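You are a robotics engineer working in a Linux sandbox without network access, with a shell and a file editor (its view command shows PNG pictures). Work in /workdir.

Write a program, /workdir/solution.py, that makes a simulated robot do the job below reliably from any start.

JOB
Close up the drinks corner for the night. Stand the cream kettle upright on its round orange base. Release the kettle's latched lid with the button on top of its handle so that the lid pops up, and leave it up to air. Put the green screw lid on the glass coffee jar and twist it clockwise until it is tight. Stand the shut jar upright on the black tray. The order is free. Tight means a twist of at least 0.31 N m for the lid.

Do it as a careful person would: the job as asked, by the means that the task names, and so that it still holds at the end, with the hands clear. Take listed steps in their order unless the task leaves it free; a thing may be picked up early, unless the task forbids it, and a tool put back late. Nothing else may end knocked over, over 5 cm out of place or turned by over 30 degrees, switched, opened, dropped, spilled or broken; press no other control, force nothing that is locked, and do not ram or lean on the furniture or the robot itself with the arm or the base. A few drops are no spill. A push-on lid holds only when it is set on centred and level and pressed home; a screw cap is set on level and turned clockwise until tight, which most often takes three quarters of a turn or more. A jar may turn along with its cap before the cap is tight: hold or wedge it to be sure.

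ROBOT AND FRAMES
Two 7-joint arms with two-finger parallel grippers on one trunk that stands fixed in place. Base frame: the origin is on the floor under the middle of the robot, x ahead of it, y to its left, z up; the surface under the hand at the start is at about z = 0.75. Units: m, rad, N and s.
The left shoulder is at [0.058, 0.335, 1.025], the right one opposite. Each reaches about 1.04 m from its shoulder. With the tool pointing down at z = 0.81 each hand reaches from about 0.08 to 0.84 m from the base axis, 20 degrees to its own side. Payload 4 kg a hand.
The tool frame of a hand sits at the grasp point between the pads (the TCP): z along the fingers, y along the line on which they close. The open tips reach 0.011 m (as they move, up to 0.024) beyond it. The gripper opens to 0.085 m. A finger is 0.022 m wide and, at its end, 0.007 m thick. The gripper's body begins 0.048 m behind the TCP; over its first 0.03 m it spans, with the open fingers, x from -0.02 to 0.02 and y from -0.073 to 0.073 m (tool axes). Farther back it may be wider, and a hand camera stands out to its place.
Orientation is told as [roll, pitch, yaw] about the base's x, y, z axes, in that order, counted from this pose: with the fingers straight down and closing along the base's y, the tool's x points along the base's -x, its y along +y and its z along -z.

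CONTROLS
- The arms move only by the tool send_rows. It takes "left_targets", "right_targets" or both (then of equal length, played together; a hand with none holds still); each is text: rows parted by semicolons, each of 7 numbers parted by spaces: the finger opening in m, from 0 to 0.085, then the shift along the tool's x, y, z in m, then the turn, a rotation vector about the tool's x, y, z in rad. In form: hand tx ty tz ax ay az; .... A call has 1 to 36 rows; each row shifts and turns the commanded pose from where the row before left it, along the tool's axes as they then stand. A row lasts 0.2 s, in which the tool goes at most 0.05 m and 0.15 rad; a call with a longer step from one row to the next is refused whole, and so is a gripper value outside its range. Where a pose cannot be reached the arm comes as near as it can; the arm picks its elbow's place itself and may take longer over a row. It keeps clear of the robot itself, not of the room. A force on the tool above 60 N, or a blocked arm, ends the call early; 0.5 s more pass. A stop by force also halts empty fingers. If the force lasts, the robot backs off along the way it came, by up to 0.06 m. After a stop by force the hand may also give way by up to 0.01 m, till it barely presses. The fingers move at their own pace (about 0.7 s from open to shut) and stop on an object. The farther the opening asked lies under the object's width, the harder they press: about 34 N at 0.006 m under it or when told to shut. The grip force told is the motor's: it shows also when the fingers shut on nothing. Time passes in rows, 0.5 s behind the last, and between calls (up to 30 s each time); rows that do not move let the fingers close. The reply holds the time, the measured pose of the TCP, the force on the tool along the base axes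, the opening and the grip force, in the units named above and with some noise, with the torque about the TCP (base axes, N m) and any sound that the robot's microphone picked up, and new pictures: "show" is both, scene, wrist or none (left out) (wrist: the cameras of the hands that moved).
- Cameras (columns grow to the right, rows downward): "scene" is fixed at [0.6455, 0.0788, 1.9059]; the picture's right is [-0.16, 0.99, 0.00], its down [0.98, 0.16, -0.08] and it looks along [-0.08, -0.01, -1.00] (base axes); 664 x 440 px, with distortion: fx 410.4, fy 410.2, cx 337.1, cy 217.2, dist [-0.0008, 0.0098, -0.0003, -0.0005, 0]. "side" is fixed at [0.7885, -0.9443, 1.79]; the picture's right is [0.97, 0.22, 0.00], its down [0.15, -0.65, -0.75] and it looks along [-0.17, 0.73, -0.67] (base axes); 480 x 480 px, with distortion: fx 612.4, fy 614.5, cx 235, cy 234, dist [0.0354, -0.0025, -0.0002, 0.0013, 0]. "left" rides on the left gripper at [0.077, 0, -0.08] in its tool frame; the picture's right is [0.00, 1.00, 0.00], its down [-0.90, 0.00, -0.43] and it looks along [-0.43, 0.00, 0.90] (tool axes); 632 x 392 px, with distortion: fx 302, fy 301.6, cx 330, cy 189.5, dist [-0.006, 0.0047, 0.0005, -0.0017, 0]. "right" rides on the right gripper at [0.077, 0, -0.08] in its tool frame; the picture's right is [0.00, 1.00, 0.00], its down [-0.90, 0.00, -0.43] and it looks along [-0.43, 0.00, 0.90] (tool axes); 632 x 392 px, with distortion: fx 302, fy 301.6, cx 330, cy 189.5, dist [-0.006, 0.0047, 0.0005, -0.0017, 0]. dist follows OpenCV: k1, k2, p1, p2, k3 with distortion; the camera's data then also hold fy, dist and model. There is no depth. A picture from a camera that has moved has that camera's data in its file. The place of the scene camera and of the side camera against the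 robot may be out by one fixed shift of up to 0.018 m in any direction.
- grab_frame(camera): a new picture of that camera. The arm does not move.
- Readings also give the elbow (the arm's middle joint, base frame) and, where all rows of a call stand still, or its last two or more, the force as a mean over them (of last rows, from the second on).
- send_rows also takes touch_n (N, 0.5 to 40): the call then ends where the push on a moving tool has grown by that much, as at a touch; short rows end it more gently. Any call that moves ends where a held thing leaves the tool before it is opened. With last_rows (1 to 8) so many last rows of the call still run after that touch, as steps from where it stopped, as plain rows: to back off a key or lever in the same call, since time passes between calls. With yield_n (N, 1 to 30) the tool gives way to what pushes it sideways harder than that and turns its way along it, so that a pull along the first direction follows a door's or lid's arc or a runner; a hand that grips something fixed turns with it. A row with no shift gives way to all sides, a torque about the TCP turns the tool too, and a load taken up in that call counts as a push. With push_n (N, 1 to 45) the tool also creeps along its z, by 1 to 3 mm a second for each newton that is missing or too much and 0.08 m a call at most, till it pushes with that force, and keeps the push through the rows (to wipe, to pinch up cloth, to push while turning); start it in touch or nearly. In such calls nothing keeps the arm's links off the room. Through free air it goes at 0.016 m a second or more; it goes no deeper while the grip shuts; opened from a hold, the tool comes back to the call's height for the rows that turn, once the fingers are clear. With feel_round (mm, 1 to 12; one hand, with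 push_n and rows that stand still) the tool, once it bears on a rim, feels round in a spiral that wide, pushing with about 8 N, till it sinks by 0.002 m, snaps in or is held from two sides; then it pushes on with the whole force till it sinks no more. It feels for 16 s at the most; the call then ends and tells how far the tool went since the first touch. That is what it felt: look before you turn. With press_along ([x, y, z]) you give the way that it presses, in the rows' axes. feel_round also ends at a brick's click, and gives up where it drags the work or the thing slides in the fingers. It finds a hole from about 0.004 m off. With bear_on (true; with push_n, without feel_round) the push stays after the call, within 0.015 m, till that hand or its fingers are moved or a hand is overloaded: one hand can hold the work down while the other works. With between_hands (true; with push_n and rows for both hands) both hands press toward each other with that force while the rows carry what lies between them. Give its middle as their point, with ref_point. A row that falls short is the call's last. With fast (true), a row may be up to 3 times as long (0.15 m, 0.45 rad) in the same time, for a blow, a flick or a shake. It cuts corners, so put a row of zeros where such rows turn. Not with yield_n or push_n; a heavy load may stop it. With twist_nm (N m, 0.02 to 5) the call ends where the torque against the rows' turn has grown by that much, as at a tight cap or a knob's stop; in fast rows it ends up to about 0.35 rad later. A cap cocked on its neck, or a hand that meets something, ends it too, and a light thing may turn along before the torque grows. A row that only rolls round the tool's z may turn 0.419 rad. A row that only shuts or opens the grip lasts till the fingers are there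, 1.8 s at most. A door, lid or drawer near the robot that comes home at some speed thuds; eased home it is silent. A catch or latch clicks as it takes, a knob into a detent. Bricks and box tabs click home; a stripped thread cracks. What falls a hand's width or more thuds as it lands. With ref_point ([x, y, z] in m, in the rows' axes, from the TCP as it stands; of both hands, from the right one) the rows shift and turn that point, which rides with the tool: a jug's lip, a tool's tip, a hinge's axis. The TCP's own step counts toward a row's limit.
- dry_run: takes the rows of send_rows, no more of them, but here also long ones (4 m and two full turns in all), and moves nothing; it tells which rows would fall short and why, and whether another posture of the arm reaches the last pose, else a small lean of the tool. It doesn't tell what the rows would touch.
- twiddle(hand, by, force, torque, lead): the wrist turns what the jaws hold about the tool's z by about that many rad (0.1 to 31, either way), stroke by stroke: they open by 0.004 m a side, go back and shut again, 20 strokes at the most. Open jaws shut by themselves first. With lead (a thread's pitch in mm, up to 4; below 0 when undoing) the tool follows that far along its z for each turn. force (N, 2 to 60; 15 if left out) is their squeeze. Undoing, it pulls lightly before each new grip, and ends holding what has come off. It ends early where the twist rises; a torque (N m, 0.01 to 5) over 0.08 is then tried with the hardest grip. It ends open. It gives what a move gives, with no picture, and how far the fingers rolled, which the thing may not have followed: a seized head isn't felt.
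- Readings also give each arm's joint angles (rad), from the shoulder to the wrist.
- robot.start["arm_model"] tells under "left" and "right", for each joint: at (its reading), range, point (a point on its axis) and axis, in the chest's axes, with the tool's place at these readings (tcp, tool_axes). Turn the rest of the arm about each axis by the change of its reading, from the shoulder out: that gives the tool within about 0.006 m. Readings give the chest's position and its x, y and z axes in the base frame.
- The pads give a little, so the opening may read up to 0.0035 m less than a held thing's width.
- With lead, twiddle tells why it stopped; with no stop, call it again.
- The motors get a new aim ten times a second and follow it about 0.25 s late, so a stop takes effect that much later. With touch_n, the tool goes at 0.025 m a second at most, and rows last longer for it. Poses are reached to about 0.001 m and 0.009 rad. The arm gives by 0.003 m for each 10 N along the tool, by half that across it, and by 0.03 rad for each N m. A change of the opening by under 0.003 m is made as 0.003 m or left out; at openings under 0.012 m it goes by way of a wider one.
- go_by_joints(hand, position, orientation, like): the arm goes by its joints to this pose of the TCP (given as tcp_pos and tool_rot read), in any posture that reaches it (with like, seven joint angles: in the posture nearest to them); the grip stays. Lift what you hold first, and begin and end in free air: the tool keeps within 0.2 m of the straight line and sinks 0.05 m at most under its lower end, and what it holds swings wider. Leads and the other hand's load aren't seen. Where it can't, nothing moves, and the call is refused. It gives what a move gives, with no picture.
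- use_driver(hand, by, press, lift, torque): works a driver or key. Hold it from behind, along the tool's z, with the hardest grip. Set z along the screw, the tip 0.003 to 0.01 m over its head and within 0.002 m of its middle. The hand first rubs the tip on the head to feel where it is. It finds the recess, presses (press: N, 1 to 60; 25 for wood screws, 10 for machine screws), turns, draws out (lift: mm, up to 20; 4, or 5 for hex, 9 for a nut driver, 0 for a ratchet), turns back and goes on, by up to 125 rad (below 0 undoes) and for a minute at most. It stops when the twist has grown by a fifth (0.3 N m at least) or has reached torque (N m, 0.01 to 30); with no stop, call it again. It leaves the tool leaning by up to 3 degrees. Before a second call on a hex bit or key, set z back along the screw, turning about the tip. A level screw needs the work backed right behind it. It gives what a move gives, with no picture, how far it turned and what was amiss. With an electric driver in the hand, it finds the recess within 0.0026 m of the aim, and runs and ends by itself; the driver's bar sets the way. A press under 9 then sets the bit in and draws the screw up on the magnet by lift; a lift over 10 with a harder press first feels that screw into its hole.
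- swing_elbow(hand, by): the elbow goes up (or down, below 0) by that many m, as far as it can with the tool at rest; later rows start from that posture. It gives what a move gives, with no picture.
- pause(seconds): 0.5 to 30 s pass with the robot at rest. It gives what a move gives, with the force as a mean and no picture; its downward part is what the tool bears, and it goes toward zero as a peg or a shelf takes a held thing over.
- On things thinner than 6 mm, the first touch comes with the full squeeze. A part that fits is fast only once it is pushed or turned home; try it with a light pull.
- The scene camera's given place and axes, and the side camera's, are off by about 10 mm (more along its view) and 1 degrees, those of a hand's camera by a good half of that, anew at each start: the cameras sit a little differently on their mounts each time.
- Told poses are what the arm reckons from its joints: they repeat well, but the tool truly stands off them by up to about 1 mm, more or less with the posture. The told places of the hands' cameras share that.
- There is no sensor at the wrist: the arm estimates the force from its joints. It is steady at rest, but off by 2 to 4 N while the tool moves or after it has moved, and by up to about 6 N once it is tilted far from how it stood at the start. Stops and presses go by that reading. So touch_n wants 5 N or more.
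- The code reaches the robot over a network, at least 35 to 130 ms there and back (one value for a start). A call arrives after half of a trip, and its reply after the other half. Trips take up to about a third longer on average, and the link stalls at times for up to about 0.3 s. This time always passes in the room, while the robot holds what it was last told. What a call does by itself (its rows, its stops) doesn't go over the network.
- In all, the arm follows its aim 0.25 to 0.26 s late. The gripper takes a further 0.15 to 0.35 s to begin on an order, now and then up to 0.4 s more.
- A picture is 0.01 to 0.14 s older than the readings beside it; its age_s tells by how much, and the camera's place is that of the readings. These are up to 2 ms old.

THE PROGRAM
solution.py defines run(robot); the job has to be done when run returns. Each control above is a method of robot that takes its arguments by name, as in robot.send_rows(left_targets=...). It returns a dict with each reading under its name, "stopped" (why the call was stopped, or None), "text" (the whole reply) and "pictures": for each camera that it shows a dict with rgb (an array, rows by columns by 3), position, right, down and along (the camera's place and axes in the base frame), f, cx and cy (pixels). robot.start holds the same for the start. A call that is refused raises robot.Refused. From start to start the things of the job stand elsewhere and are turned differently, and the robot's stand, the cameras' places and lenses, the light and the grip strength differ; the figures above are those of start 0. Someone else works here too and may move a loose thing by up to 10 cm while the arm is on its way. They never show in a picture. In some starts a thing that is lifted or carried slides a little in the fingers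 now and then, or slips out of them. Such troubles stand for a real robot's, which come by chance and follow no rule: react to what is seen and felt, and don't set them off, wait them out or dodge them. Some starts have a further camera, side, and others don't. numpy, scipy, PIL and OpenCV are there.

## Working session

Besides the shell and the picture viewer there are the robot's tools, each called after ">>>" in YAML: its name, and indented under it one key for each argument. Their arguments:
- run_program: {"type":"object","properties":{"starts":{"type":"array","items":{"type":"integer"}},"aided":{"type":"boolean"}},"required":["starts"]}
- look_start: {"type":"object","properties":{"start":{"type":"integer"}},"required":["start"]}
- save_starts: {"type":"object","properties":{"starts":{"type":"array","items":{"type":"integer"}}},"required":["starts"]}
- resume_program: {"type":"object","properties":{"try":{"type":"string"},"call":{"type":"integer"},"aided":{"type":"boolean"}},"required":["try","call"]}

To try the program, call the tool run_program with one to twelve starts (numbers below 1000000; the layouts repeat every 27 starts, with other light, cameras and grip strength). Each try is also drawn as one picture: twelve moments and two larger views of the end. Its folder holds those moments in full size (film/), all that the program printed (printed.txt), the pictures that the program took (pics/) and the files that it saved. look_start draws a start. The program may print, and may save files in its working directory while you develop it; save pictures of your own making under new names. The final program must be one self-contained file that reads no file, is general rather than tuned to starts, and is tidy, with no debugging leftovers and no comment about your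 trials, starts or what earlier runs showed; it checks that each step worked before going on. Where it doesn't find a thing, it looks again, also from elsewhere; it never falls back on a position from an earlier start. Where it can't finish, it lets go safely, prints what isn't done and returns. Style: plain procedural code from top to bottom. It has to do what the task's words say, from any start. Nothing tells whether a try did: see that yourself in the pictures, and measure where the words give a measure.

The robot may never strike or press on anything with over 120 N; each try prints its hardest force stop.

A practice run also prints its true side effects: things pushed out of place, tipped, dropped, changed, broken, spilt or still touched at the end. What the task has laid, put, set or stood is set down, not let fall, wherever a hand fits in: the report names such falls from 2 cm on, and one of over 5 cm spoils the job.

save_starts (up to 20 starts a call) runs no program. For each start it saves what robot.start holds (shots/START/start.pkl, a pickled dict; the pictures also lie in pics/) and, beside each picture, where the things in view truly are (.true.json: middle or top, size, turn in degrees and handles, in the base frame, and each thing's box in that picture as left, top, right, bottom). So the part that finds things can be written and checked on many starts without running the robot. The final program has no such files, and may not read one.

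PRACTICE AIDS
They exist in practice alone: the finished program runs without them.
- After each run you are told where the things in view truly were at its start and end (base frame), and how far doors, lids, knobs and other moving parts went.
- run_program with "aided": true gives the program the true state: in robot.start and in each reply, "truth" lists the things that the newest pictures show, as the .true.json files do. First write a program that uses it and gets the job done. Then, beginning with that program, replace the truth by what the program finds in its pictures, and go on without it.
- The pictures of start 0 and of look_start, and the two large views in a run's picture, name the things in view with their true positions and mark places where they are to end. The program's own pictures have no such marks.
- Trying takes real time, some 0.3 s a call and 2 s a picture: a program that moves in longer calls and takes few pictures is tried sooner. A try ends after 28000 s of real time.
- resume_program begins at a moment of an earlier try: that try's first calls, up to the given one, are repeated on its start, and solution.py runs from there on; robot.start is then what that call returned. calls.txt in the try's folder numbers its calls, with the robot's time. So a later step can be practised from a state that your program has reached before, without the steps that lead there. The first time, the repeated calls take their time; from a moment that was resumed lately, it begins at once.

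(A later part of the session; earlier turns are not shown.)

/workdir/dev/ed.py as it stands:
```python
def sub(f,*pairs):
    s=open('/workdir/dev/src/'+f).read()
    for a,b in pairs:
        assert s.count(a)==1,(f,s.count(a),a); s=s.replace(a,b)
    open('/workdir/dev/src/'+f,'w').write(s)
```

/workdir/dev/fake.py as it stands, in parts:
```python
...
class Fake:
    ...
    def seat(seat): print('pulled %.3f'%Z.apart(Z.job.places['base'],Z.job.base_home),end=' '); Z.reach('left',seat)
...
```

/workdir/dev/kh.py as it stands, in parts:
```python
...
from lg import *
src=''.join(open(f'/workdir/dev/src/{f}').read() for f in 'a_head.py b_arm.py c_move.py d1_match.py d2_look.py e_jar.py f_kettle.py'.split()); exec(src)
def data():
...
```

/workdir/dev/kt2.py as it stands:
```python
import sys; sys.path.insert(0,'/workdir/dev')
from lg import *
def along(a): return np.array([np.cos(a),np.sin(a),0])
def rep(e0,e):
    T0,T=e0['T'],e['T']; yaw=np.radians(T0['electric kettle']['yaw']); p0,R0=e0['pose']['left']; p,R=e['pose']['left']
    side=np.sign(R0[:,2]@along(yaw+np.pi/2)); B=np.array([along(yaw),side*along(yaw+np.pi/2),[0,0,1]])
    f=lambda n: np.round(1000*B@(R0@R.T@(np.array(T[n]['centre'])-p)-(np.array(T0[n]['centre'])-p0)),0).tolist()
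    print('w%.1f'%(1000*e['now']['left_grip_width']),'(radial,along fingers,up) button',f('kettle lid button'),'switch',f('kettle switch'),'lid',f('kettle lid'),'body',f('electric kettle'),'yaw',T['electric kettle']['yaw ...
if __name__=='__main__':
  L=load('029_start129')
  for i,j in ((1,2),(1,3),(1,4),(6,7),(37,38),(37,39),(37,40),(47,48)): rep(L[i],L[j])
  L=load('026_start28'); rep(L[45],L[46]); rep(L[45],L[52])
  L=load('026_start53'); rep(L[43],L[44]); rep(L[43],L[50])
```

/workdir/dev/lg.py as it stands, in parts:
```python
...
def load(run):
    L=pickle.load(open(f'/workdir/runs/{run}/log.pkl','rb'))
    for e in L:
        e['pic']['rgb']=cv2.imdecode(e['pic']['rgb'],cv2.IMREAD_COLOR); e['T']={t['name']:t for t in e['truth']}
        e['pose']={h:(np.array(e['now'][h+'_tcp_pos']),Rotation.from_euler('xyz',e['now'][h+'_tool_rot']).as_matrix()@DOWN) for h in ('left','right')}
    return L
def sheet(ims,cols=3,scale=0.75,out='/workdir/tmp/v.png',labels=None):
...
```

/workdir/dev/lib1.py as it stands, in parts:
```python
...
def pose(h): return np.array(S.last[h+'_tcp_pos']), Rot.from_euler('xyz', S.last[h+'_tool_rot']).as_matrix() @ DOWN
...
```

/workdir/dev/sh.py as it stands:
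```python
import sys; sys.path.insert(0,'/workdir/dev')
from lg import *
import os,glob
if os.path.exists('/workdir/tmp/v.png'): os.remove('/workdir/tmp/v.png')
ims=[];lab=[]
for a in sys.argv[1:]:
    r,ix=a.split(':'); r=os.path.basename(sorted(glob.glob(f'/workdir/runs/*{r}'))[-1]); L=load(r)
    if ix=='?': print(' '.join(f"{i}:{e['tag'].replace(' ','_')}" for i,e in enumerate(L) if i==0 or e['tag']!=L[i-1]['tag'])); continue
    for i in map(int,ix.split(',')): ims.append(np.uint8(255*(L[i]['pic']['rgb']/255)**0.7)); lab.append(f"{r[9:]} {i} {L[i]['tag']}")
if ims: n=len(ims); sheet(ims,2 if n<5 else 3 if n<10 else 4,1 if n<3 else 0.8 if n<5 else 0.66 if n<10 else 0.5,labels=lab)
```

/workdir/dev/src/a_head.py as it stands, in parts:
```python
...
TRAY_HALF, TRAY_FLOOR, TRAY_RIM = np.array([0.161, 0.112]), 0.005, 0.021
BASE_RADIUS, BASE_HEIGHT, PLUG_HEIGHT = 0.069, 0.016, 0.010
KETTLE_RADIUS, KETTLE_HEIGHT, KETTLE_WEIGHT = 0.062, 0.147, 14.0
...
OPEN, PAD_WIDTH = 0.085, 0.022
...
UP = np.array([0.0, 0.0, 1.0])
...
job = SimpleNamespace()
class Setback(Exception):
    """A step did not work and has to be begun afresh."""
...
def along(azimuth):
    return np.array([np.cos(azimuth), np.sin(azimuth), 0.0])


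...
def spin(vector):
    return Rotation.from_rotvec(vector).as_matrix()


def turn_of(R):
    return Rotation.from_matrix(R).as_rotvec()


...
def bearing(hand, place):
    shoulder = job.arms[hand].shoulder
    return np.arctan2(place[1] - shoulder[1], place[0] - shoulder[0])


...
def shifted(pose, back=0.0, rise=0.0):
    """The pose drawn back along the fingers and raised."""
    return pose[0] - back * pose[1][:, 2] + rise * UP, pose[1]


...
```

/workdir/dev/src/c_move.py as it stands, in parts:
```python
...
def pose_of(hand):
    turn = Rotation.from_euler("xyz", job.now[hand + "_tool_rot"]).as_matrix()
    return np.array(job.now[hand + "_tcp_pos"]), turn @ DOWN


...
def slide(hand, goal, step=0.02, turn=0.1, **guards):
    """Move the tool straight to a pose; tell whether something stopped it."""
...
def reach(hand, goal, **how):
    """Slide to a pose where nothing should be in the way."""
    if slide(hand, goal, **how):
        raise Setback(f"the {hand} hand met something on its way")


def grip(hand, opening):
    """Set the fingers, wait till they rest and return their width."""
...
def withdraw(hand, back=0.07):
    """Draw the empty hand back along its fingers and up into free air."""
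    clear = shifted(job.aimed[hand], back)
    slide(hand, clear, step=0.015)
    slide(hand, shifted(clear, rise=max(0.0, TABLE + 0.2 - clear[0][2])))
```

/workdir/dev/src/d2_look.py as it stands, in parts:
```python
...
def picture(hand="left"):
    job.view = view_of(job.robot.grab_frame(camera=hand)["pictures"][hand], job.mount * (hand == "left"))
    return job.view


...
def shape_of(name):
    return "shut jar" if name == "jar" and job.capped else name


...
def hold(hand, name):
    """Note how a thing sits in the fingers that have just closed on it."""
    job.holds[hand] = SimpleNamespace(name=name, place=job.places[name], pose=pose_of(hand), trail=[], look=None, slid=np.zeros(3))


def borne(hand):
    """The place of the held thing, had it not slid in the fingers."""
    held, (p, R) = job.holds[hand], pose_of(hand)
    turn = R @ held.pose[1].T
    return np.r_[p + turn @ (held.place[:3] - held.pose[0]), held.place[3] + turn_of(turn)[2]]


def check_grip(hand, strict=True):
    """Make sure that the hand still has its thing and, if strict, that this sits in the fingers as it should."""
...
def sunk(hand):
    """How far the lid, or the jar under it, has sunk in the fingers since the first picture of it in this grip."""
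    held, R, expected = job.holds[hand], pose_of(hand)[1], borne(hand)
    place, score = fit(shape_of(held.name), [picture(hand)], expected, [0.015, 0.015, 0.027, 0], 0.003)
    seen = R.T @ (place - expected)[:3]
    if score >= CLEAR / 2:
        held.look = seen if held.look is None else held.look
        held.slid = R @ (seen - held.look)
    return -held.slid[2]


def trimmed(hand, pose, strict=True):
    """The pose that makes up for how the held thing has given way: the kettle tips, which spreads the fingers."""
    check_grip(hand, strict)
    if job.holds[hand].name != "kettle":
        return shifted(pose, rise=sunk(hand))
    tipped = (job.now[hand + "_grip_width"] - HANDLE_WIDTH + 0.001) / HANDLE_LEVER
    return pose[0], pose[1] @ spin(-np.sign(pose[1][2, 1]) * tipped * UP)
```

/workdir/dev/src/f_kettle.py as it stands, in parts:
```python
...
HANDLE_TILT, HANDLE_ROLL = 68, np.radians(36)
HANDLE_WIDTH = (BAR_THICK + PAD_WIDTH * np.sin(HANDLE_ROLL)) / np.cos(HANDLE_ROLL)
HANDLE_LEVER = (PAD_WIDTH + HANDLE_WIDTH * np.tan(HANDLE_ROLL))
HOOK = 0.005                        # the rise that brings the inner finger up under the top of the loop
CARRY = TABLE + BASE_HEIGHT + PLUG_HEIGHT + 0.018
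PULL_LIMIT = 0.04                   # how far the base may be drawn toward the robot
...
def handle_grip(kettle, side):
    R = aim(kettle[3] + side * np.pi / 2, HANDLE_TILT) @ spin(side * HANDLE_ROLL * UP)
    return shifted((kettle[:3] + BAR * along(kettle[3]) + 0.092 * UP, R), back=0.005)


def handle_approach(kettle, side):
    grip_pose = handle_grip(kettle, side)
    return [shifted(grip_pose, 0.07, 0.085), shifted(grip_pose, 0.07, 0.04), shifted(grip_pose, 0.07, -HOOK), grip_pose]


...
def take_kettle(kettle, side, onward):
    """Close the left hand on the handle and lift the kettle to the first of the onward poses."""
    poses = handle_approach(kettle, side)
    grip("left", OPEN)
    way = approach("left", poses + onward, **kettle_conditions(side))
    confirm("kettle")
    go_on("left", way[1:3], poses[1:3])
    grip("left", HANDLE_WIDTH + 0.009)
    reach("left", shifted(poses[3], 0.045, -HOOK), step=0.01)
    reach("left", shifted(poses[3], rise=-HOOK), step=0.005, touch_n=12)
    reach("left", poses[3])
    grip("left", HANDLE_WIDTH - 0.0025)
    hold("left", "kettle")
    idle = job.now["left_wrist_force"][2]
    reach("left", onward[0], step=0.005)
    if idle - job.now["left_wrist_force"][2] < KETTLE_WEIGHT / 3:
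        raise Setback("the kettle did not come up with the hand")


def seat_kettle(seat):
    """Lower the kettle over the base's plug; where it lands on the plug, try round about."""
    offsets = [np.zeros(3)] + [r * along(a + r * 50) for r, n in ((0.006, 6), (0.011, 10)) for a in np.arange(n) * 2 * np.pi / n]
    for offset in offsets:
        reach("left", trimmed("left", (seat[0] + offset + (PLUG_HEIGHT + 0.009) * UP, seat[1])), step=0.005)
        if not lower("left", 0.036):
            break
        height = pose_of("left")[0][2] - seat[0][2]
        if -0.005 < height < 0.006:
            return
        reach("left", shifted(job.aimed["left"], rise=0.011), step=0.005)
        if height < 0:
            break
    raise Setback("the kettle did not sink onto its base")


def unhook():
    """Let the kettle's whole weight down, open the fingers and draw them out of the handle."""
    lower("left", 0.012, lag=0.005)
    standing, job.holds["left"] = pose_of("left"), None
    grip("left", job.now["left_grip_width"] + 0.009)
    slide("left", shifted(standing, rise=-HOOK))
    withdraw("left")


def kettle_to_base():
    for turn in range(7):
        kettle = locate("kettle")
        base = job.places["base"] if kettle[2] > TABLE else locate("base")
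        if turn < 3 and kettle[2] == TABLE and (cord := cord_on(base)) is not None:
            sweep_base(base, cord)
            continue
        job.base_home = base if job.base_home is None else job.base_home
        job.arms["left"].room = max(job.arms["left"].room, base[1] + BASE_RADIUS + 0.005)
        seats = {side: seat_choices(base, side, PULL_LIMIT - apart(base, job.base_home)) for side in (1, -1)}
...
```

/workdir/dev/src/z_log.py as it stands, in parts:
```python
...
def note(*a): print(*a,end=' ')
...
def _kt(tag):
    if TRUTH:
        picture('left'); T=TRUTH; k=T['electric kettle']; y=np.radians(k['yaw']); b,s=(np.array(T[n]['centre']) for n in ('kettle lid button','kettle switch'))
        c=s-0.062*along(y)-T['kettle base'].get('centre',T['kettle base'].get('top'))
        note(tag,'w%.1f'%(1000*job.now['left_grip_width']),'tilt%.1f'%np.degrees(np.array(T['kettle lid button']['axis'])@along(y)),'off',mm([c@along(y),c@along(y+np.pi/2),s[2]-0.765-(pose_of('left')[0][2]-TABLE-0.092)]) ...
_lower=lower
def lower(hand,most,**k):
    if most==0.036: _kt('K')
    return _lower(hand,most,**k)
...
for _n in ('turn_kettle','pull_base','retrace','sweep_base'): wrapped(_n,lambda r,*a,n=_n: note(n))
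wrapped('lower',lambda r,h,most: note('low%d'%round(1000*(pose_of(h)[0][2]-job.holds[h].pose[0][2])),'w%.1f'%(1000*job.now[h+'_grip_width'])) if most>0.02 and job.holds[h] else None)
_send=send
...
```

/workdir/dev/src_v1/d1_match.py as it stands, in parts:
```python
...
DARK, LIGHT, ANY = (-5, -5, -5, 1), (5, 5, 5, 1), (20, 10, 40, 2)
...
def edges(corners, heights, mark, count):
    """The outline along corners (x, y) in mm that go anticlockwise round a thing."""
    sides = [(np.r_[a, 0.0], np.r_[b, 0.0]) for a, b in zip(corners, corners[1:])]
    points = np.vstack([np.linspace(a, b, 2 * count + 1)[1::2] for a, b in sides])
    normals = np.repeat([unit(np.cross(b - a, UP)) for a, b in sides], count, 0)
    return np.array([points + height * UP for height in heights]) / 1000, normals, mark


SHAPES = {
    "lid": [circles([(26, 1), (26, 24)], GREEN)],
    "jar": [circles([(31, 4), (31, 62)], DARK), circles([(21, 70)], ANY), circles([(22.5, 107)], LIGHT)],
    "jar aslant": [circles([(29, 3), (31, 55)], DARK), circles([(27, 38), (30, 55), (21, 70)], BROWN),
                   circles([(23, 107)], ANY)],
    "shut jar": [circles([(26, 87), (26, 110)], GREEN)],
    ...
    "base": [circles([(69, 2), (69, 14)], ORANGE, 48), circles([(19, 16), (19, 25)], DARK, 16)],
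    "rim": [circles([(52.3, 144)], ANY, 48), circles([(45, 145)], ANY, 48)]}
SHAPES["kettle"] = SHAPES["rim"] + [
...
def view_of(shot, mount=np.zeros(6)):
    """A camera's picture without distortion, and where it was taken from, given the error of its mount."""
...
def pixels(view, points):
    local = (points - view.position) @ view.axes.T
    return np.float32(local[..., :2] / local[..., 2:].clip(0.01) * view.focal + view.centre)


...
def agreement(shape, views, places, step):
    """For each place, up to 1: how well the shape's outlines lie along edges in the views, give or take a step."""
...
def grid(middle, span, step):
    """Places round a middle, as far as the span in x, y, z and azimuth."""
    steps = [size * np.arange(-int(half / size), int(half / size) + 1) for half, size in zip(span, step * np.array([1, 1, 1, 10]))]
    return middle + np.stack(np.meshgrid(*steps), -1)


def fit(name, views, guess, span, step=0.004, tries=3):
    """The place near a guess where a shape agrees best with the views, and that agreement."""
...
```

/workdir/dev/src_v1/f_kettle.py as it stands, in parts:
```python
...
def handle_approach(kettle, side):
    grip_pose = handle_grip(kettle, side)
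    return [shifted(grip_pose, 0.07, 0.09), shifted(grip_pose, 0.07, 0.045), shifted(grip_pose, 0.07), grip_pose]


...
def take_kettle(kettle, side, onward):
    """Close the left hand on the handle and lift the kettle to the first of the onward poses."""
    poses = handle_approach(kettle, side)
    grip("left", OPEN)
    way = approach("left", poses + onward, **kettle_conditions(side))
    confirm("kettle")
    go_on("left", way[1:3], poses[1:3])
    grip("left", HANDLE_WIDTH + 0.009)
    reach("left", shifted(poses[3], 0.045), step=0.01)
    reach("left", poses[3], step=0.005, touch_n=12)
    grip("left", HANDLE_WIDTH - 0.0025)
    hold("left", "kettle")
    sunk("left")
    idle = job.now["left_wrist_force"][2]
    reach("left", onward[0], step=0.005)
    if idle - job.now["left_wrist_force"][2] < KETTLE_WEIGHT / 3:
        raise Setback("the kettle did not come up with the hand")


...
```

```bash
cd /workdir; python - <<'E'
import sys; sys.path.insert(0,'dev')
from ed import sub
sub('a_head.py',('0.069, 0.016, 0.010','0.069, 0.016, 0.013'))
sub('d1_match.py',('''    "rim": [circles''','''    "button": [edges([(68, -6.5), (80, -6.5), (80, 6.5), (68, 6.5)], [height], mark, 8) for height, mark in ((149.5, LIGHT), (146.5, DARK))],
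    "rim": [circles'''))
sub('d2_look.py',('''    turn = R @ held.pose[1].T
    return np.r_[p + turn @ (held.place[:3] - held.pose[0]), held.place[3] + turn_of(turn)[2]]
''','''    turn = turn_of(R @ held.pose[1].T)[2]
    return np.r_[p + spin(turn * UP) @ (held.place[:3] - held.pose[0]), held.place[3] + turn]
'''),
('''    """How far the lid, or the jar under it, has sunk in the fingers since the first picture of it in this grip."""
    held, R, expected = job.holds[hand], pose_of(hand)[1], borne(hand)
    place, score = fit(shape_of(held.name), [picture(hand)], expected, [0.015, 0.015, 0.027, 0], 0.003)
''','''    """How far the held thing has sunk in the fingers since the first picture of it in this grip."""
    held, R, expected, views = job.holds[hand], pose_of(hand)[1], borne(hand), [picture(hand)]
    if held.name == "kettle":
        shifts = grid(np.zeros(4), [0.009, 0, 0.024, 0], 0.0005).reshape(-1, 4)
        places = expected + np.c_[shifts[:, :3] @ spin(-expected[3] * UP), shifts[:, 3]]
        scores = agreement(SHAPES["button"], views, places, 0.0005)
        place, score = places[scores.argmax()], scores.max()
    else:
        place, score = fit(shape_of(held.name), views, expected, [0.015, 0.015, 0.027, 0], 0.003)
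'''),
('''    """The pose that makes up for how the held thing has given way: the kettle tips, which spreads the fingers."""
    check_grip(hand, strict)
    if job.holds[hand].name != "kettle":
        return shifted(pose, rise=sunk(hand))
    tipped = (job.now[hand + "_grip_width"] - HANDLE_WIDTH + 0.001) / HANDLE_LEVER
    return pose[0], pose[1] @ spin(-np.sign(pose[1][2, 1]) * tipped * UP)
''','''    """The pose that makes up for how the held thing has sunk in the fingers or, by spreading them, tipped."""
    check_grip(hand, strict)
    p, R = shifted(pose, rise=sunk(hand))
    if job.holds[hand].name == "kettle":
        tipped = (job.now[hand + "_grip_width"] - HANDLE_WIDTH + 0.001) / HANDLE_LEVER
        R = R @ spin(-np.sign(R[2, 1]) * tipped * UP)
    return p, R
'''))
s=open('dev/src/f_kettle.py').read()
i=s.index('def seat_kettle'); j=s.index('def kettle_to_base')
s=s[:i]+'''def seat_kettle(seat):
    """Rest the kettle on top of the base's plug, off centre, and then seek the spot where it sinks down over it."""
    offsets = [-0.014 * along(bearing("left", seat[0])), np.zeros(3)]
    offsets += [r * along(a + r * 50) for r, n in ((0.006, 6), (0.011, 10)) for a in np.arange(n) * 2 * np.pi / n]
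    on_plug, lowest = -np.inf, (np.inf, None)
    while offsets:
        offset = offsets.pop(0)
        seated = trimmed("left", (seat[0] + offset, seat[1]))
        above = shifted(seated, rise=max(on_plug, PLUG_HEIGHT) + 0.007)
        reach("left", above, step=0.005)
        touched = lower("left", 0.036)
        height = pose_of("left")[0][2] - seated[0][2]
        on_plug, lowest = max(on_plug, height), min(lowest, (height, offset), key=lambda tried: tried[0])
        if touched and on_plug - 0.018 < height < on_plug - 0.0095:
            return
        reach("left", above, step=0.005)
        if not touched or not 0.003 < on_plug < height + 0.018:
            break
        if lowest[0] < on_plug - 0.0095:
            offsets, lowest = [lowest[1], *offsets], (np.inf, None)
    raise Setback("the kettle did not sink onto its base")


def unhook():
    """Let the kettle's whole weight down, open the fingers and draw them out of the handle."""
    lower("left", 0.012, lag=0.005)
    free = shifted(pose_of("left"), rise=-np.clip(sunk("left"), 0, 0.015))
    job.holds["left"] = None
    grip("left", job.now["left_grip_width"] + 0.009)
    slide("left", free, step=0.005)
    withdraw("left")


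'''+s[j:]
open('dev/src/f_kettle.py','w').write(s)
sub('f_kettle.py',('''HANDLE_LEVER = (PAD_WIDTH + HANDLE_WIDTH * np.tan(HANDLE_ROLL))
HOOK = 0.005                        # the rise that brings the inner finger up under the top of the loop
''','''HANDLE_LEVER = PAD_WIDTH + HANDLE_WIDTH * np.tan(HANDLE_ROLL)      # the fingers' spread for each radian of roll
'''),('PLUG_HEIGHT + 0.018','PLUG_HEIGHT + 0.015'),('0.092 * UP, R), back=0.005','0.087 * UP, R), back=0.006'),
('[shifted(grip_pose, 0.07, 0.085), shifted(grip_pose, 0.07, 0.04), shifted(grip_pose, 0.07, -HOOK), grip_pose]','[shifted(grip_pose, 0.07, 0.09), shifted(grip_pose, 0.07, 0.045), shifted(grip_pose, 0.07), grip_pose]'),
('''    reach("left", shifted(poses[3], 0.045, -HOOK), step=0.01)
    reach("left", shifted(poses[3], rise=-HOOK), step=0.005, touch_n=12)
    reach("left", poses[3])
''','''    reach("left", shifted(poses[3], 0.045), step=0.01)
    reach("left", poses[3], step=0.005, touch_n=12)
'''),('''    hold("left", "kettle")
''','''    hold("left", "kettle")
    sunk("left")
'''))
sub('z_log.py',("if most==0.036: _kt('K')","if most==0.036 and not getattr(job.holds[hand],'k',0): _kt('K'); job.holds[hand].k=1"),
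("s-0.062*along(y)","s-0.0785*along(y)"),("TABLE-0.092","TABLE-0.087"),
("note('low%d'%round(1000*(pose_of(h)[0][2]-job.holds[h].pose[0][2])),'w%.1f'%(1000*job.now[h+'_grip_width']))","note('low%d'%round(1000*(pose_of(h)[0][2]-job.holds[h].pose[0][2]+job.holds[h].slid[2])))"))
E
dev/mk.sh z_log.py; python - <<'E'
import sys,glob,pickle; sys.path.insert(0,'/workdir/dev')
import numpy as np,os
LAY=pickle.load(open('/workdir/tmp/lay.pkl','rb'))
for d in sorted(glob.glob('/workdir/runs/02[678]*')+glob.glob('/workdir/runs/030*')):
    if not os.path.exists(d+'/log.pkl'): continue
    L=pickle.load(open(d+'/log.pkl','rb')); n=int(d.split('start')[1]); P=[e for e in L if e['tag']=='confirm lid'][0]['places']
    print(n,{k:int(1000*np.hypot(*(P[k][:2]-LAY[n%27][k][:2]))) for k in P},end='; ')
print()
for r in ('030_start61','030_start129','030_start126'):
    T=pickle.load(open(f'/workdir/runs/{r}/tw.pkl','rb')); print(r,' '.join(('\n' if t[7]==T[0][7] else '')+'%.0f:%.2f/%.2f'%t[:3] for t in T))
E
```

```text
27 {'lid': 0, 'jar': 0, 'tray': 132, 'base': 12, 'kettle': 10}; 28 {'lid': 0, 'jar': 0, 'tray': 261, 'base': 10, 'kettle': 7}; 41 {'lid': 1, 'jar': 2, 'tray': 119, 'base': 5, 'kettle': 7}; 53 {'lid': 0, 'jar': 0, 'tray': 8, 'base': 10, 'kettle': 11}; 61 {'lid': 0, 'jar': 1, 'tray': 4, 'base': 6, 'kettle': 5}; 63 {'lid': 0, 'jar': 1, 'tray': 0, 'base': 3, 'kettle': 2}; 80 {'lid': 0, 'jar': 0, 'tray': 45, 'base': 12, 'kettle': 8}; 114 {'lid': 0, 'jar': 0, 'tray': 2, 'base': 3, 'kettle': 1}; 118 {'lid': 0, 'jar': 1, 'tray': 5, 'base': 2, 'kettle': 2}; 123 {'lid': 0, 'jar': 0, 'tray': 6, 'base': 4, 'kettle': 4}; 125 {'lid': 0, 'jar': 0, 'tray': 45, 'base': 4, 'kettle': 4}; 126 {'lid': 1, 'jar': 1, 'tray': 6, 'base': 6, 'kettle': 4}; 129 {'lid': 1, 'jar': 2, 'tray': 9, 'base':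 11, 'kettle': 4}; 130 {'lid': 0, 'jar': 0, 'tray': 12, 'base': 2, 'kettle': 2}; 131 {'lid': 0, 'jar': 0, 'tray': 5, 'base': 7, 'kettle': 7}; 133 {'lid': 0, 'jar': 0, 'tray': 11, 'base': 8, 'kettle': 4}; 126 {'lid': 0, 'jar': 1, 'tray': 2, 'base': 5, 'kettle': 3}; 129 {'lid': 1, 'jar': 2, 'tray': 1, 'base': 13, 'kettle': 5}; 28 {'lid': 0, 'jar': 0, 'tray': 3, 'base': 10, 'kettle': 7}; 61 {'lid': 1, 'jar': 1, 'tray': 1, 'base': 5, 'kettle': 3}; 
030_start61 
12:0.10/-0.43 -82:0.06/-0.36 
12:-0.17/-0.42 8:0.06/-0.36 6:0.00/-0.31 3:0.07/-0.33 0:0.05/-0.30 -2:-0.08/-0.30 -5:-0.03/-0.31 -7:-0.03/-0.30 -10:-0.07/-0.31 -12:-0.02/-0.31 -15:0.09/-0.29 -18:-0.04/-0.29 -20:-0.06/-0.31 -23:0.16/-0.30 -25:-0.07/-0.30 -28:0.12/-0.30 -31:-0.08/-0.30 -33:-0.08/-0.29 -35:-0.04/-0.29 -38:0.08/-0.31 -41:-0.05/-0.30 -43:0.06/-0.30 -46:0.21/-0.31 -48:0.23/-0.35 -51:0.12/-0.24 -54:0.23/-0.21 -56:0.15/-0.26 -59:0.09/-0.24 -62:-0.11/-0.23 -64:-0.09/-0.32 -67:-0.05/-0.28 -69:0.03/-0.20 -72:0.14/-0.18 -74:0.25/-0.16 -77:0.17/-0.28 -79:0.16/-0.23 -82:0.15/-0.40 
13:-0.14/-0.37 -50:-0.52/-0.63 -51:0.16/-0.05 -53:0.27/-0.04 -56:0.20/0.02 -59:0.32/0.10 -61:0.33/0.14 -64:0.50/0.18 -66:0.46/0.17
030_start129 
58:-0.10/0.01 -38:-0.11/0.16 
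57:-0.19/0.17 2:-0.25/0.03 -1:-0.10/0.09 -4:-0.01/0.08 -6:-0.05/0.09 -9:0.00/0.07 -11:-0.01/0.09 -14:-0.02/0.07 -16:0.01/0.08 -19:0.06/0.09 -22:-0.03/0.10 -24:0.01/0.10 -27:-0.02/0.11 -30:-0.04/0.12 -32:-0.03/0.09 -35:0.02/0.11 -37:0.03/0.09 
57:-0.04/0.21 -8:-0.36/0.03 -10:0.12/0.45 -13:0.23/0.59 -15:0.33/0.66 -18:0.36/0.69 -20:0.44/0.74 -23:0.42/0.73 -25:0.62/0.95
030_start126 
28:0.18/-0.34 -68:0.19/-0.31 
28:0.25/-0.33 -67:0.11/-0.28 
27:0.11/-0.29 -38:0.00/-0.46 -39:0.37/0.12 -42:0.48/0.15 -44:0.55/0.18 -47:0.56/0.26 -49:0.62/0.28 -52:0.52/0.32 -54:0.67/0.35
```

>>> run_program:
  starts: [129,126,61,53]
  aided: true

```text
start 129: the program ran to its end; ended at 979 s after 804 calls; force stops 0; side effects: none; picture: runs/031_start129/film.png
truly, at the start (base frame, m): electric kettle middle [0.661, 0.173, 0.824], turned 67.0 degrees; kettle base top [0.912, 0.455, 0.766], turned -90.0 degrees; kettle lid middle [0.655, 0.158, 0.896], turned to 0.0 degrees (shut 0.0, open 80.0); coffee jar middle [0.361, 0.202, 0.804], turned 127.0 degrees; tea tray top [0.432, -0.257, 0.755], turned 102.0 degrees; desk light switch rocker middle [0.18, 0.534, 1.143], turned to 7.0 degrees (shut -7.0, open 7.0); kettle lid button middle [0.683, 0.225, 0.898], slid to -0.0 (shut 0.0, open 0.003); lid middle [0.47, 0.25, 0.763], turned -90.0 degrees; mobile phone middle [0.663, 0.379, 0.755], turned -84.0 degrees
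truly, at the end (base frame, m): electric kettle middle [0.857, 0.453, 0.84], turned 148.0 degrees; kettle base top [0.87, 0.444, 0.766], turned -89.0 degrees; kettle lid middle [0.829, 0.47, 0.973], turned to 80.0 degrees (shut 0.0, open 80.0); coffee jar middle [0.433, -0.258, 0.809], turned 126.0 degrees; tea tray top [0.432, -0.257, 0.755], turned 102.0 degrees; lid middle [0.433, -0.258, 0.854], turned 95.0 degrees; teaspoon middle [0.632, -0.628, 0.757], turned -2.0 degrees; tea bag middle [0.597, -0.71, 0.76]; bamboo dish middle [0.66, -0.708, 0.757], turned -89.0 degrees; cleaning cloth middle [0.745, -0.461, 0.755], its own corners [[0.597, -0.412, 0.751], [0.733, -0.595, 0.751], [0.876, -0.52, 0.754], [0.744, -0.342, 0.773]], 66% lying open; leather tray middle [0.432, -0.257, 0.761], turned 102.0 degrees
truly, parts that move: kettle lid turns from 0 (shut) to 80 (open) degrees: 0 at the start, 0 to 80 on the way, 80 at the end; desk light switch rocker turns from -7 (shut) to 7 (open) degrees: 7 at the start, 7 to 7 on the way, 7 at the end; kettle lid button slides from 0 (shut) to 3 (open) mm: -0 at the start, -0 to 3 on the way, -0 at the end; kettle switch turns from 0 (shut) to 14 (open) degrees: -0 at the start, -0 to -0 on the way, 0 at the end; earbud case lid turns from 0 (shut) to 100 (open) degrees: -0 at the start, -0 to -0 on the way, -0 at the end; top desk drawer slides from 0 (shut) to 360 (open) mm: 0 at the start, 0 to 0 on the way, 0 at the end; middle desk drawer slides from 0 (shut) to 360 (open) mm: 0 at the start, 0 to 0 on the way, 0 at the end
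sv6 cal6/0.7 feel6 turned259 F44/43 The lid is screwed on with 0.58 N m.
The jar stands on the tray.
slid kettle [-1,-3,-2] slid kettle [0,1,-1] slid kettle [-1,1,-5] K w35.7 tilt-0.3 off [10,10,-8] low30 low25 slid kettle [2,-1,-25] low10 Setback: the kettle did not sink onto its base.
  at t381 pic69 ['kettle_to_base', 'seat_kettle'] None
slid kettle [-3,2,-8] slid kettle [-1,0,9] slid kettle [-3,2,-19] slid kettle [3,-2,9] slid kettle [13,-7,-14] slid kettle [13,-7,-9] slid kettle [10,-11,-9] slid kettle [5,-14,-9] slid kettle [0,-15,-9] slid kettle [-5,-13,-11] slid kettle [-2,-5,9] retrace low23 slid kettle [-3,-8,-7] MOVED kettle [23,-11] 2 t441 slid kettle [0,0,0] slid kettle [-1,-3,-8] slid kettle [1,2,-6] slid kettle [-4,2,-8] K w35.1 tilt-0.4 off [10,11,-14] low27 low22 low27 low22 low21 low21 low29 slid kettle [-3,2,-23] low16 MOVED kettle [-42,-15] 2 t578 Setback: the kettle stands askew on its base.
  at t578 pic126 ['kettle_to_base'] None
K w32.7 tilt0.0 off [-21,-27,-2] low11 low13 low13 low13 low12 low12 low13 low13 low15 low22 low26 low17 low33 low40 low46 low54 low61 low65 low71 low79 low82 low86 Setback: the kettle did not sink onto its base.
  at t713 pic155 ['kettle_to_base', 'seat_kettle'] None
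retrace low0 slid kettle [4,-2,-10] slid kettle [0,0,-9] K w34.8 tilt-0.3 off [-23,-20,-11] low12 low13 low13 low12 low13 low13 low13 slid kettle [-3,2,-10] low15 low14 low14 low14 low14 low15 low14 low16 low15 low15 low14 Setback: the kettle did not sink onto its base.
  at t878 pic184 ['kettle_to_base', 'seat_kettle'] None
retrace low6 Setback: the left hand met something on its way.
  at t935 pic192 ['kettle_to_base', 'take_kettle', 'reach'] stopped in row 3 (left hand): the held thing left the tool; the commanded pose is now the measured one
slid kettle [1,-1,-9] The kettle's lid is up.
Not done: standing the kettle on its base.

start 126: the program ran to its end; ended at 506 s after 290 calls; force stops 0; side effects: none; picture: runs/031_start126/film.png
truly, at the start (base frame, m): electric kettle middle [0.66, 0.182, 0.824], turned -162.0 degrees; kettle base top [0.912, 0.405, 0.766], turned -90.0 degrees; kettle lid middle [0.676, 0.187, 0.896], turned to 0.0 degrees (shut 0.0, open 80.0); coffee jar middle [0.379, 0.244, 0.804], turned -172.0 degrees; tea tray top [0.426, -0.125, 0.755], turned -174.0 degrees; desk light switch rocker middle [0.18, 0.485, 1.143], turned to 7.0 degrees (shut -7.0, open 7.0); leather tray middle [0.426, -0.125, 0.761], turned -174.0 degrees; kettle lid button middle [0.607, 0.165, 0.898], slid to -0.0 (shut 0.0, open 0.003); lid middle [0.47, 0.2, 0.763], turned -90.0 degrees; kettle switch middle [0.601, 0.163, 0.765], turned to -0.0 degrees (shut 0.0, open 14.0)
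truly, at the end (base frame, m): electric kettle middle [0.916, 0.388, 0.84], turned -79.0 degrees; kettle base top [0.912, 0.405, 0.766], turned -90.0 degrees; kettle lid middle [0.922, 0.356, 0.973], turned to 80.0 degrees (shut 0.0, open 80.0); coffee jar middle [0.426, -0.126, 0.809], turned -135.0 degrees; tea tray top [0.426, -0.125, 0.755], turned -174.0 degrees; teaspoon middle [0.632, -0.678, 0.757], turned -2.0 degrees; cleaning cloth middle [0.745, -0.511, 0.755], its own corners [[0.597, -0.462, 0.751], [0.733, -0.645, 0.751], [0.876, -0.57, 0.754], [0.744, -0.392, 0.773]], 66% lying open; tea bag middle [0.597, -0.76, 0.76]; tea bag middle [0.66, -0.758, 0.76]; bamboo dish middle [0.66, -0.758, 0.757], turned -89.0 degrees; lid middle [0.426, -0.126, 0.853], turned 155.0 degrees; mobile phone middle [0.663, 0.329, 0.755], turned -84.0 degrees
truly, parts that move: kettle lid turns from 0 (shut) to 80 (open) degrees: 0 at the start, 0 to 80 on the way, 80 at the end; desk light switch rocker turns from -7 (shut) to 7 (open) degrees: 7 at the start, 7 to 7 on the way, 7 at the end; kettle lid button slides from 0 (shut) to 3 (open) mm: -0 at the start, -0 to 0.7 on the way, -0 at the end; kettle switch turns from 0 (shut) to 14 (open) degrees: -0 at the start, -0 to -0 on the way, 0 at the end; earbud case lid turns from 0 (shut) to 100 (open) degrees: -0 at the start, -0 to -0 on the way, -0 at the end
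sv6 cal7/0.5 feel18 turned448 F33/33 The lid is screwed on with 0.74 N m.
The jar stands on the tray.
turn_kettle slid kettle [1,3,-11] slid kettle [-1,-8,-7] slid kettle [0,-4,-9] K w35.9 tilt-0.4 off [-1,-22,-12] low31 low27 low20 The kettle stands on its base.
The kettle's lid is up.

start 61: the program ran to its end; ended at 431 s after 286 calls; force stops 0; side effects: none; picture: runs/031_start61/film.png
truly, at the start (base frame, m): electric kettle middle [0.632, 0.165, 0.824], turned 173.0 degrees; kettle base top [0.862, 0.405, 0.766], turned -90.0 degrees; kettle lid middle [0.648, 0.163, 0.896], turned to 0.0 degrees (shut 0.0, open 80.0); coffee jar middle [0.341, 0.309, 0.804], turned -46.0 degrees; tea tray top [0.343, -0.15, 0.755], turned -89.0 degrees; kettle lid button middle [0.576, 0.172, 0.898], slid to -0.0 (shut 0.0, open 0.003); leather tray middle [0.343, -0.15, 0.761], turned -89.0 degrees; desk light switch rocker middle [0.13, 0.484, 1.143], turned to 7.0 degrees (shut -7.0, open 7.0); lid middle [0.42, 0.2, 0.763], turned -90.0 degrees; mobile phone middle [0.613, 0.329, 0.755], turned -84.0 degrees; kettle switch middle [0.57, 0.173, 0.765], turned to -0.0 degrees (shut 0.0, open 14.0); earbud case lid middle [0.732, 0.396, 0.77], turned to -0.0 degrees (shut 0.0, open 100.0); earbud case middle [0.732, 0.396, 0.757], turned -66.0 degrees
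truly, at the end (base frame, m): electric kettle middle [0.845, 0.413, 0.84], turned 155.0 degrees; kettle base top [0.862, 0.405, 0.766], turned -90.0 degrees; kettle lid middle [0.816, 0.427, 0.973], turned to 80.0 degrees (shut 0.0, open 80.0); coffee jar middle [0.343, -0.15, 0.809], turned 6.0 degrees; tea tray top [0.343, -0.15, 0.755], turned -89.0 degrees; teaspoon middle [0.582, -0.678, 0.757], turned -2.0 degrees; cleaning cloth middle [0.695, -0.511, 0.755], its own corners [[0.547, -0.462, 0.751], [0.683, -0.645, 0.751], [0.826, -0.57, 0.754], [0.694, -0.392, 0.773]], 66% lying open; tea bag middle [0.547, -0.76, 0.76]; tea bag middle [0.61, -0.758, 0.76]; bamboo dish middle [0.61, -0.758, 0.757], turned -89.0 degrees; mobile phone middle [0.613, 0.329, 0.755], turned -84.0 degrees; kettle lid button middle [0.795, 0.437, 0.914], slid to -0.0 (shut 0.0, open 0.003)
truly, parts that move: kettle lid turns from 0 (shut) to 80 (open) degrees: 0 at the start, 0 to 80 on the way, 80 at the end; kettle lid button slides from 0 (shut) to 3 (open) mm: -0 at the start, -0 to 3 on the way, -0 at the end; desk light switch rocker turns from -7 (shut) to 7 (open) degrees: 7 at the start, 7 to 7 on the way, 7 at the end; kettle switch turns from 0 (shut) to 14 (open) degrees: -0 at the start, -0 to -0 on the way, 0 at the end; earbud case lid turns from 0 (shut) to 100 (open) degrees: -0 at the start, -0 to -0 on the way, -0 at the end
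sv6 cal6/1.1 turned273 F36/35 The lid is screwed on with 0.78 N m.
slid jar [-2,3,-3] The jar stands on the tray.
slid kettle [-3,0,-3] slid kettle [-3,1,-8] K w33.2 tilt-0.7 off [13,9,-11] low27 low17 The kettle stands on its base.
The kettle's lid is up.

start 53: the program ran to its end; ended at 600 s after 333 calls; force stops 0; side effects: none; picture: runs/031_start53/film.png
truly, at the start (base frame, m): electric kettle middle [0.652, 0.145, 0.824], turned 85.0 degrees; kettle base top [0.918, 0.216, 0.766], turned 50.0 degrees; kettle lid middle [0.651, 0.129, 0.896], turned to 0.0 degrees (shut 0.0, open 80.0); coffee jar middle [0.336, -0.01, 0.804], turned -163.0 degrees; tea tray top [0.471, -0.23, 0.755], turned 91.0 degrees; desk light switch rocker middle [0.18, 0.484, 1.143], turned to 7.0 degrees (shut -7.0, open 7.0); kettle lid button middle [0.657, 0.201, 0.898], slid to -0.0 (shut 0.0, open 0.003); leather tray middle [0.471, -0.23, 0.761], turned 91.0 degrees; lid middle [0.47, 0.2, 0.763], turned -90.0 degrees
truly, at the end (base frame, m): electric kettle middle [0.911, 0.233, 0.84], turned 108.0 degrees; kettle base top [0.917, 0.216, 0.766], turned 49.0 degrees; kettle lid middle [0.901, 0.264, 0.973], turned to 80.0 degrees (shut 0.0, open 80.0); coffee jar middle [0.47, -0.234, 0.809], turned -175.0 degrees; tea tray top [0.471, -0.23, 0.755], turned 91.0 degrees; lid middle [0.47, -0.234, 0.853], turned 60.0 degrees; teaspoon middle [0.632, -0.678, 0.757], turned -2.0 degrees; cleaning cloth middle [0.745, -0.511, 0.755], its own corners [[0.597, -0.462, 0.751], [0.733, -0.645, 0.751], [0.876, -0.57, 0.754], [0.744, -0.392, 0.773]], 66% lying open; tea bag middle [0.597, -0.76, 0.76]; tea bag middle [0.66, -0.758, 0.76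]; kettle lid button middle [0.894, 0.286, 0.914], slid to -0.0 (shut 0.0, open 0.003); leather tray middle [0.471, -0.23, 0.761], turned 91.0 degrees; bamboo dish middle [0.66, -0.758, 0.757], turned -89.0 degrees; mobile phone middle [0.663, 0.329, 0.755], turned -84.0 degrees
truly, parts that move: kettle lid turns from 0 (shut) to 80 (open) degrees: 0 at the start, 0 to 80 on the way, 80 at the end; desk light switch rocker turns from -7 (shut) to 7 (open) degrees: 7 at the start, 7 to 7 on the way, 7 at the end; kettle lid button slides from 0 (shut) to 3 (open) mm: -0 at the start, -0 to 0.3 on the way, -0 at the end; kettle switch turns from 0 (shut) to 14 (open) degrees: -0 at the start, -0 to -0 on the way, 0 at the end; earbud case lid turns from 0 (shut) to 100 (open) degrees: -0 at the start, -0 to -0 on the way, -0 at the end; top desk drawer slides from 0 (shut) to 360 (open) mm: 0 at the start, 0 to 0 on the way, 0 at the end; middle desk drawer slides from 0 (shut) to 360 (open) mm: 0 at the start, 0 to 0 on the way, 0 at the end
sv6 cal7/0.5 MOVED tray [4,43] 2 t101 REF REF REF REF REF REF Setback: the left arm finds no free way.
  at t182 pic23 ['close_jar', 'approach', 'travel'] None
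retrace low0 slid lid [2,-17,-3] slid lid [-4,-13,-2] slid lid [-6,-10,-1] slid lid [0,3,14] retrace low6 REF slid lid [0,0,4] feel4 turned279 F21/18 The lid is screwed on with 0.49 N m.
The jar stands on the tray.
sweep_base turn_kettle slid kettle [0,-1,-10] slid kettle [-1,2,-9] slid kettle [-3,7,-9] K w34.4 tilt-0.4 off [5,19,-13] low32 low21 The kettle stands on its base.
The kettle's lid is up.
```

```bash
cd /workdir; python dev/sh.py 031_start129:? | cut -c1-900; python dev/sh.py 031_start129:45,46,56,64,66,68; python - <<'E'
import sys; sys.path.insert(0,'/workdir/dev')
exec(open('/workdir/dev/kt2.py').read().split("if __name__")[0])
for run,i0 in (('031_start129',0),('031_start126',0),('031_start53',0),('031_start61',0)):
    L=load(run); idx=[i for i,e in enumerate(L) if e['tag']=='sunk' and e['cam']=='left' and 0.03<e['now']['left_grip_width']<0.045]
    idx=[i for i in idx if i<69 or run!='031_start129']; print(run,idx[0],idx[-1]); last=None
    for i in [idx[1],idx[len(idx)//2],idx[-3],idx[-2]]:
        try: print(i,end=' '); rep(L[idx[0]],L[i])
        except KeyError as e: print(e)
E
```

```text
0:survey 6:locate_jar 7:locate_lid 8:calibrate 14:locate_tray 15:locate_lid 16:locate_jar 18:locate_lid 19:confirm_lid 20:sunk 24:glance_tray 25:sunk 40:locate_jar 41:locate_tray 42:locate_kettle 43:locate_base 44:confirm_kettle 45:sunk 66:_kt 67:sunk 69:attempt 70:sunk 91:locate_kettle 93:locate_base 94:confirm_kettle 95:sunk 115:_kt 116:sunk 124:locate_kettle 126:attempt 127:locate_kettle 128:confirm_kettle 129:sunk 133:_kt 134:sunk 155:attempt 156:sunk 160:locate_kettle 161:confirm_kettle 162:sunk 166:_kt 167:sunk 184:attempt 185:sunk 189:locate_kettle 190:confirm_kettle 191:sunk 192:attempt 193:sunk 194:locate_kettle 195:confirm_kettle 196:locate_kettle
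031_start129 45 68
46 w35.1 (radial,along fingers,up) button [-3.0, 0.0, -3.0] switch [5.0, -2.0, -2.0] lid [-4.0, -2.0, -8.0] body [1.0, -2.0, -7.0] yaw -1.0 side -1.0
56 w35.7 (radial,along fingers,up) button [-4.0, 1.0, -8.0] switch [7.0, -3.0, -7.0] lid [-4.0, -1.0, -14.0] body [2.0, -2.0, -12.0] yaw 83.0 side -1.0
65 w35.7 (radial,along fingers,up) button [-4.0, 1.0, -8.0] switch [7.0, -2.0, -8.0] lid [-4.0, -2.0, -14.0] body [2.0, -3.0, -13.0] yaw 83.0 side -1.0
67 w35.7 (radial,along fingers,up) button [-4.0, 1.0, -8.0] switch [7.0, -3.0, -7.0] lid [-4.0, -2.0, -14.0] body [2.0, -2.0, -13.0] yaw 83.0 side -1.0
031_start126 47 66
48 w31.9 (radial,along fingers,up) button [1.0, -0.0, 0.0] switch [-1.0, 0.0, 0.0] lid [1.0, 0.0, 1.0] body [1.0, 1.0, 0.0] yaw 0.0 side 1.0
56 w35.9 (radial,along fingers,up) button [-4.0, 4.0, -14.0] switch [5.0, -8.0, -11.0] lid [-3.0, 3.0, -17.0] body [2.0, -4.0, -17.0] yaw 57.0 side 1.0
64 w35.5 (radial,along fingers,up) button [-3.0, 3.0, -13.0] switch [6.0, -8.0, -11.0] lid [-2.0, 2.0, -17.0] body [2.0, -5.0, -16.0] yaw 57.0 side 1.0
65 w35.5 (radial,along fingers,up) button [-3.0, 4.0, -13.0] switch [5.0, -7.0, -11.0] lid [-3.0, 3.0, -17.0] body [2.0, -4.0, -16.0] yaw 57.0 side 1.0
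031_start53 64 81
65 w35.2 (radial,along fingers,up) button [-1.0, -0.0, -11.0] switch [4.0, -3.0, -10.0] lid [-2.0, -1.0, -13.0] body [2.0, -4.0, -13.0] yaw -1.0 side -1.0
72 w35.2 (radial,along fingers,up) button [-2.0, 1.0, -10.0] switch [3.0, -2.0, -8.0] lid [-3.0, -1.0, -12.0] body [1.0, -3.0, -12.0] yaw 45.0 side -1.0
78 w34.4 (radial,along fingers,up) button [-1.0, 5.0, -13.0] switch [1.0, -4.0, -12.0] lid [-1.0, 3.0, -15.0] body [1.0, -2.0, -15.0] yaw 44.0 side -1.0
80 w34.4 (radial,along fingers,up) button [-1.0, 4.0, -13.0] switch [2.0, -4.0, -12.0] lid [-1.0, 2.0, -15.0] body [1.0, -2.0, -15.0] yaw 44.0 side -1.0
031_start61 46 61
47 w32.8 (radial,along fingers,up) button [-1.0, 1.0, -5.0] switch [2.0, -1.0, -4.0] lid [-1.0, 1.0, -5.0] body [0.0, -0.0, -5.0] yaw -1.0 side -1.0
53 w32.8 (radial,along fingers,up) button [-1.0, 1.0, -4.0] switch [1.0, -1.0, -3.0] lid [-0.0, 1.0, -5.0] body [-0.0, 1.0, -5.0] yaw -17.0 side -1.0
58 w33.2 (radial,along fingers,up) button [-1.0, 2.0, -9.0] switch [1.0, -2.0, -9.0] lid [-1.0, 2.0, -10.0] body [-1.0, -0.0, -11.0] yaw -17.0 side -1.0
60 w32.8 (radial,along fingers,up) button [-1.0, 0.0, -9.0] switch [1.0, -2.0, -8.0] lid [-1.0, 1.0, -10.0] body [-1.0, 0.0, -11.0] yaw -17.0 side -1.0
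```

View /workdir/tmp/v.png

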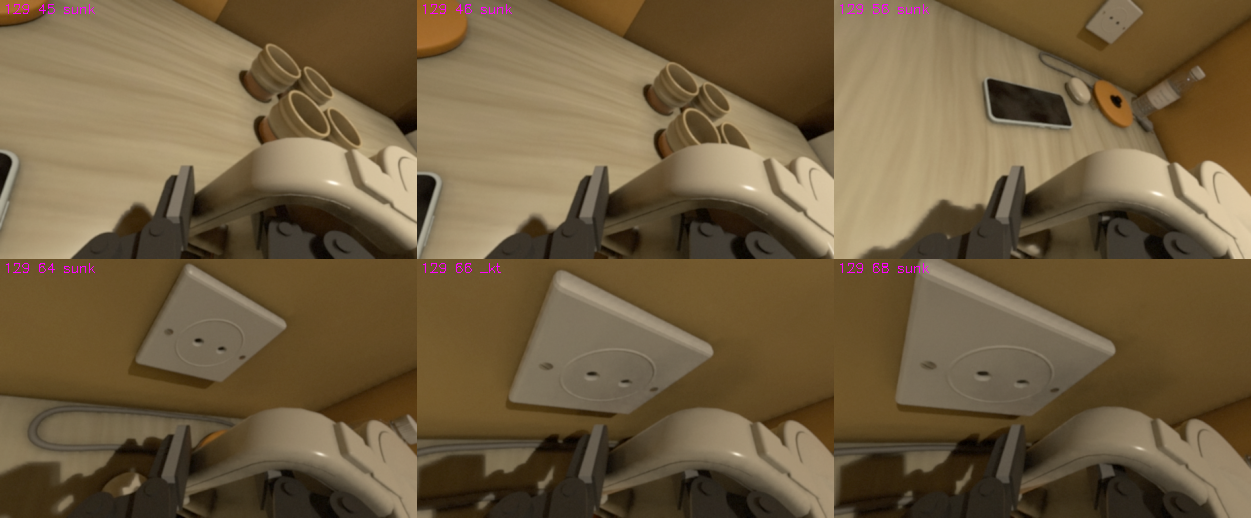

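```bash
cd /workdir; cat > dev/kh4.py <<'E'
exec(open('/workdir/dev/kh.py').read().split("if __name__")[0])
L=load('031_start129'); e0=L[45]; ims=[]
for i in (45,46,56,65,67,68,70,72):
    e=L[i]; p,R=e['pose']['left']; p0,R0=e0['pose']['left']; k=e0['places']['kettle']
    turn=turn_of(R@R0.T)[2]; ex=np.r_[p+spin(turn*UP)@(k[:3]-p0),k[3]+turn]; v=view_of(e['pic'],e['mount'])
    sh=grid(np.zeros(4),[0.009,0,0.024,0],0.0005).reshape(-1,4); pl=ex+np.c_[sh[:,:3]@spin(-ex[3]*UP),sh[:,3]]
    s=agreement(SHAPES['button'],[v],pl,0.0005); j=s.argmax(); near=np.abs(sh[:,2]+0.005)<0.006; j2=np.where(near,s,-1).argmax()
    print(i,s[j].round(2),sh[j]*1000,s[j2].round(2),sh[j2]*1000)
    im=np.uint8(255*(np.clip(np.exp(v.colours)-8,0,255)/255)**0.7); im=cv2.resize(im,None,fx=3,fy=3,interpolation=cv2.INTER_CUBIC)
    for jj,c in ((j,(255,0,0)),(j2,(0,255,0))):
        for layers,n,m in SHAPES['button']:
            for q in pixels(v,pl[jj,:3]+layers[0]@spin(-pl[jj,3]*UP)): cv2.circle(im,tuple(np.int32(3*q+1).tolist()),1,c,-1)
    ims.append(im[620:1176,1300:1896])
sheet([ims[0],ims[4],ims[5]],3,0.75)
E
python dev/kh4.py
```

```text
45 0.73 [5.5 0.  1.5 0. ] 0.48 [3.5 0.  0.5 0. ]
46 0.75 [ 2.   0.  -0.5  0. ] 0.75 [ 2.   0.  -0.5  0. ]
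56 0.75 [ 7.5  0.  -3.   0. ] 0.75 [ 7.5  0.  -3.   0. ]
65 0.72 [ 6.5  0.  -3.5  0. ] 0.72 [ 6.5  0.  -3.5  0. ]
67 0.72 [ 6.5  0.  -3.5  0. ] 0.72 [ 6.5  0.  -3.5  0. ]
68 0.26 [  3.    0.  -23.5   0. ] 0.26 [ 9.   0.  -6.5  0. ]
70 0.35 [ 9.  0. -7.  0.] 0.35 [ 9.  0. -7.  0.]
72 0.28 [ 6.5  0.  10.   0. ] 0.2 [ 9.  0. -2.  0.]
```

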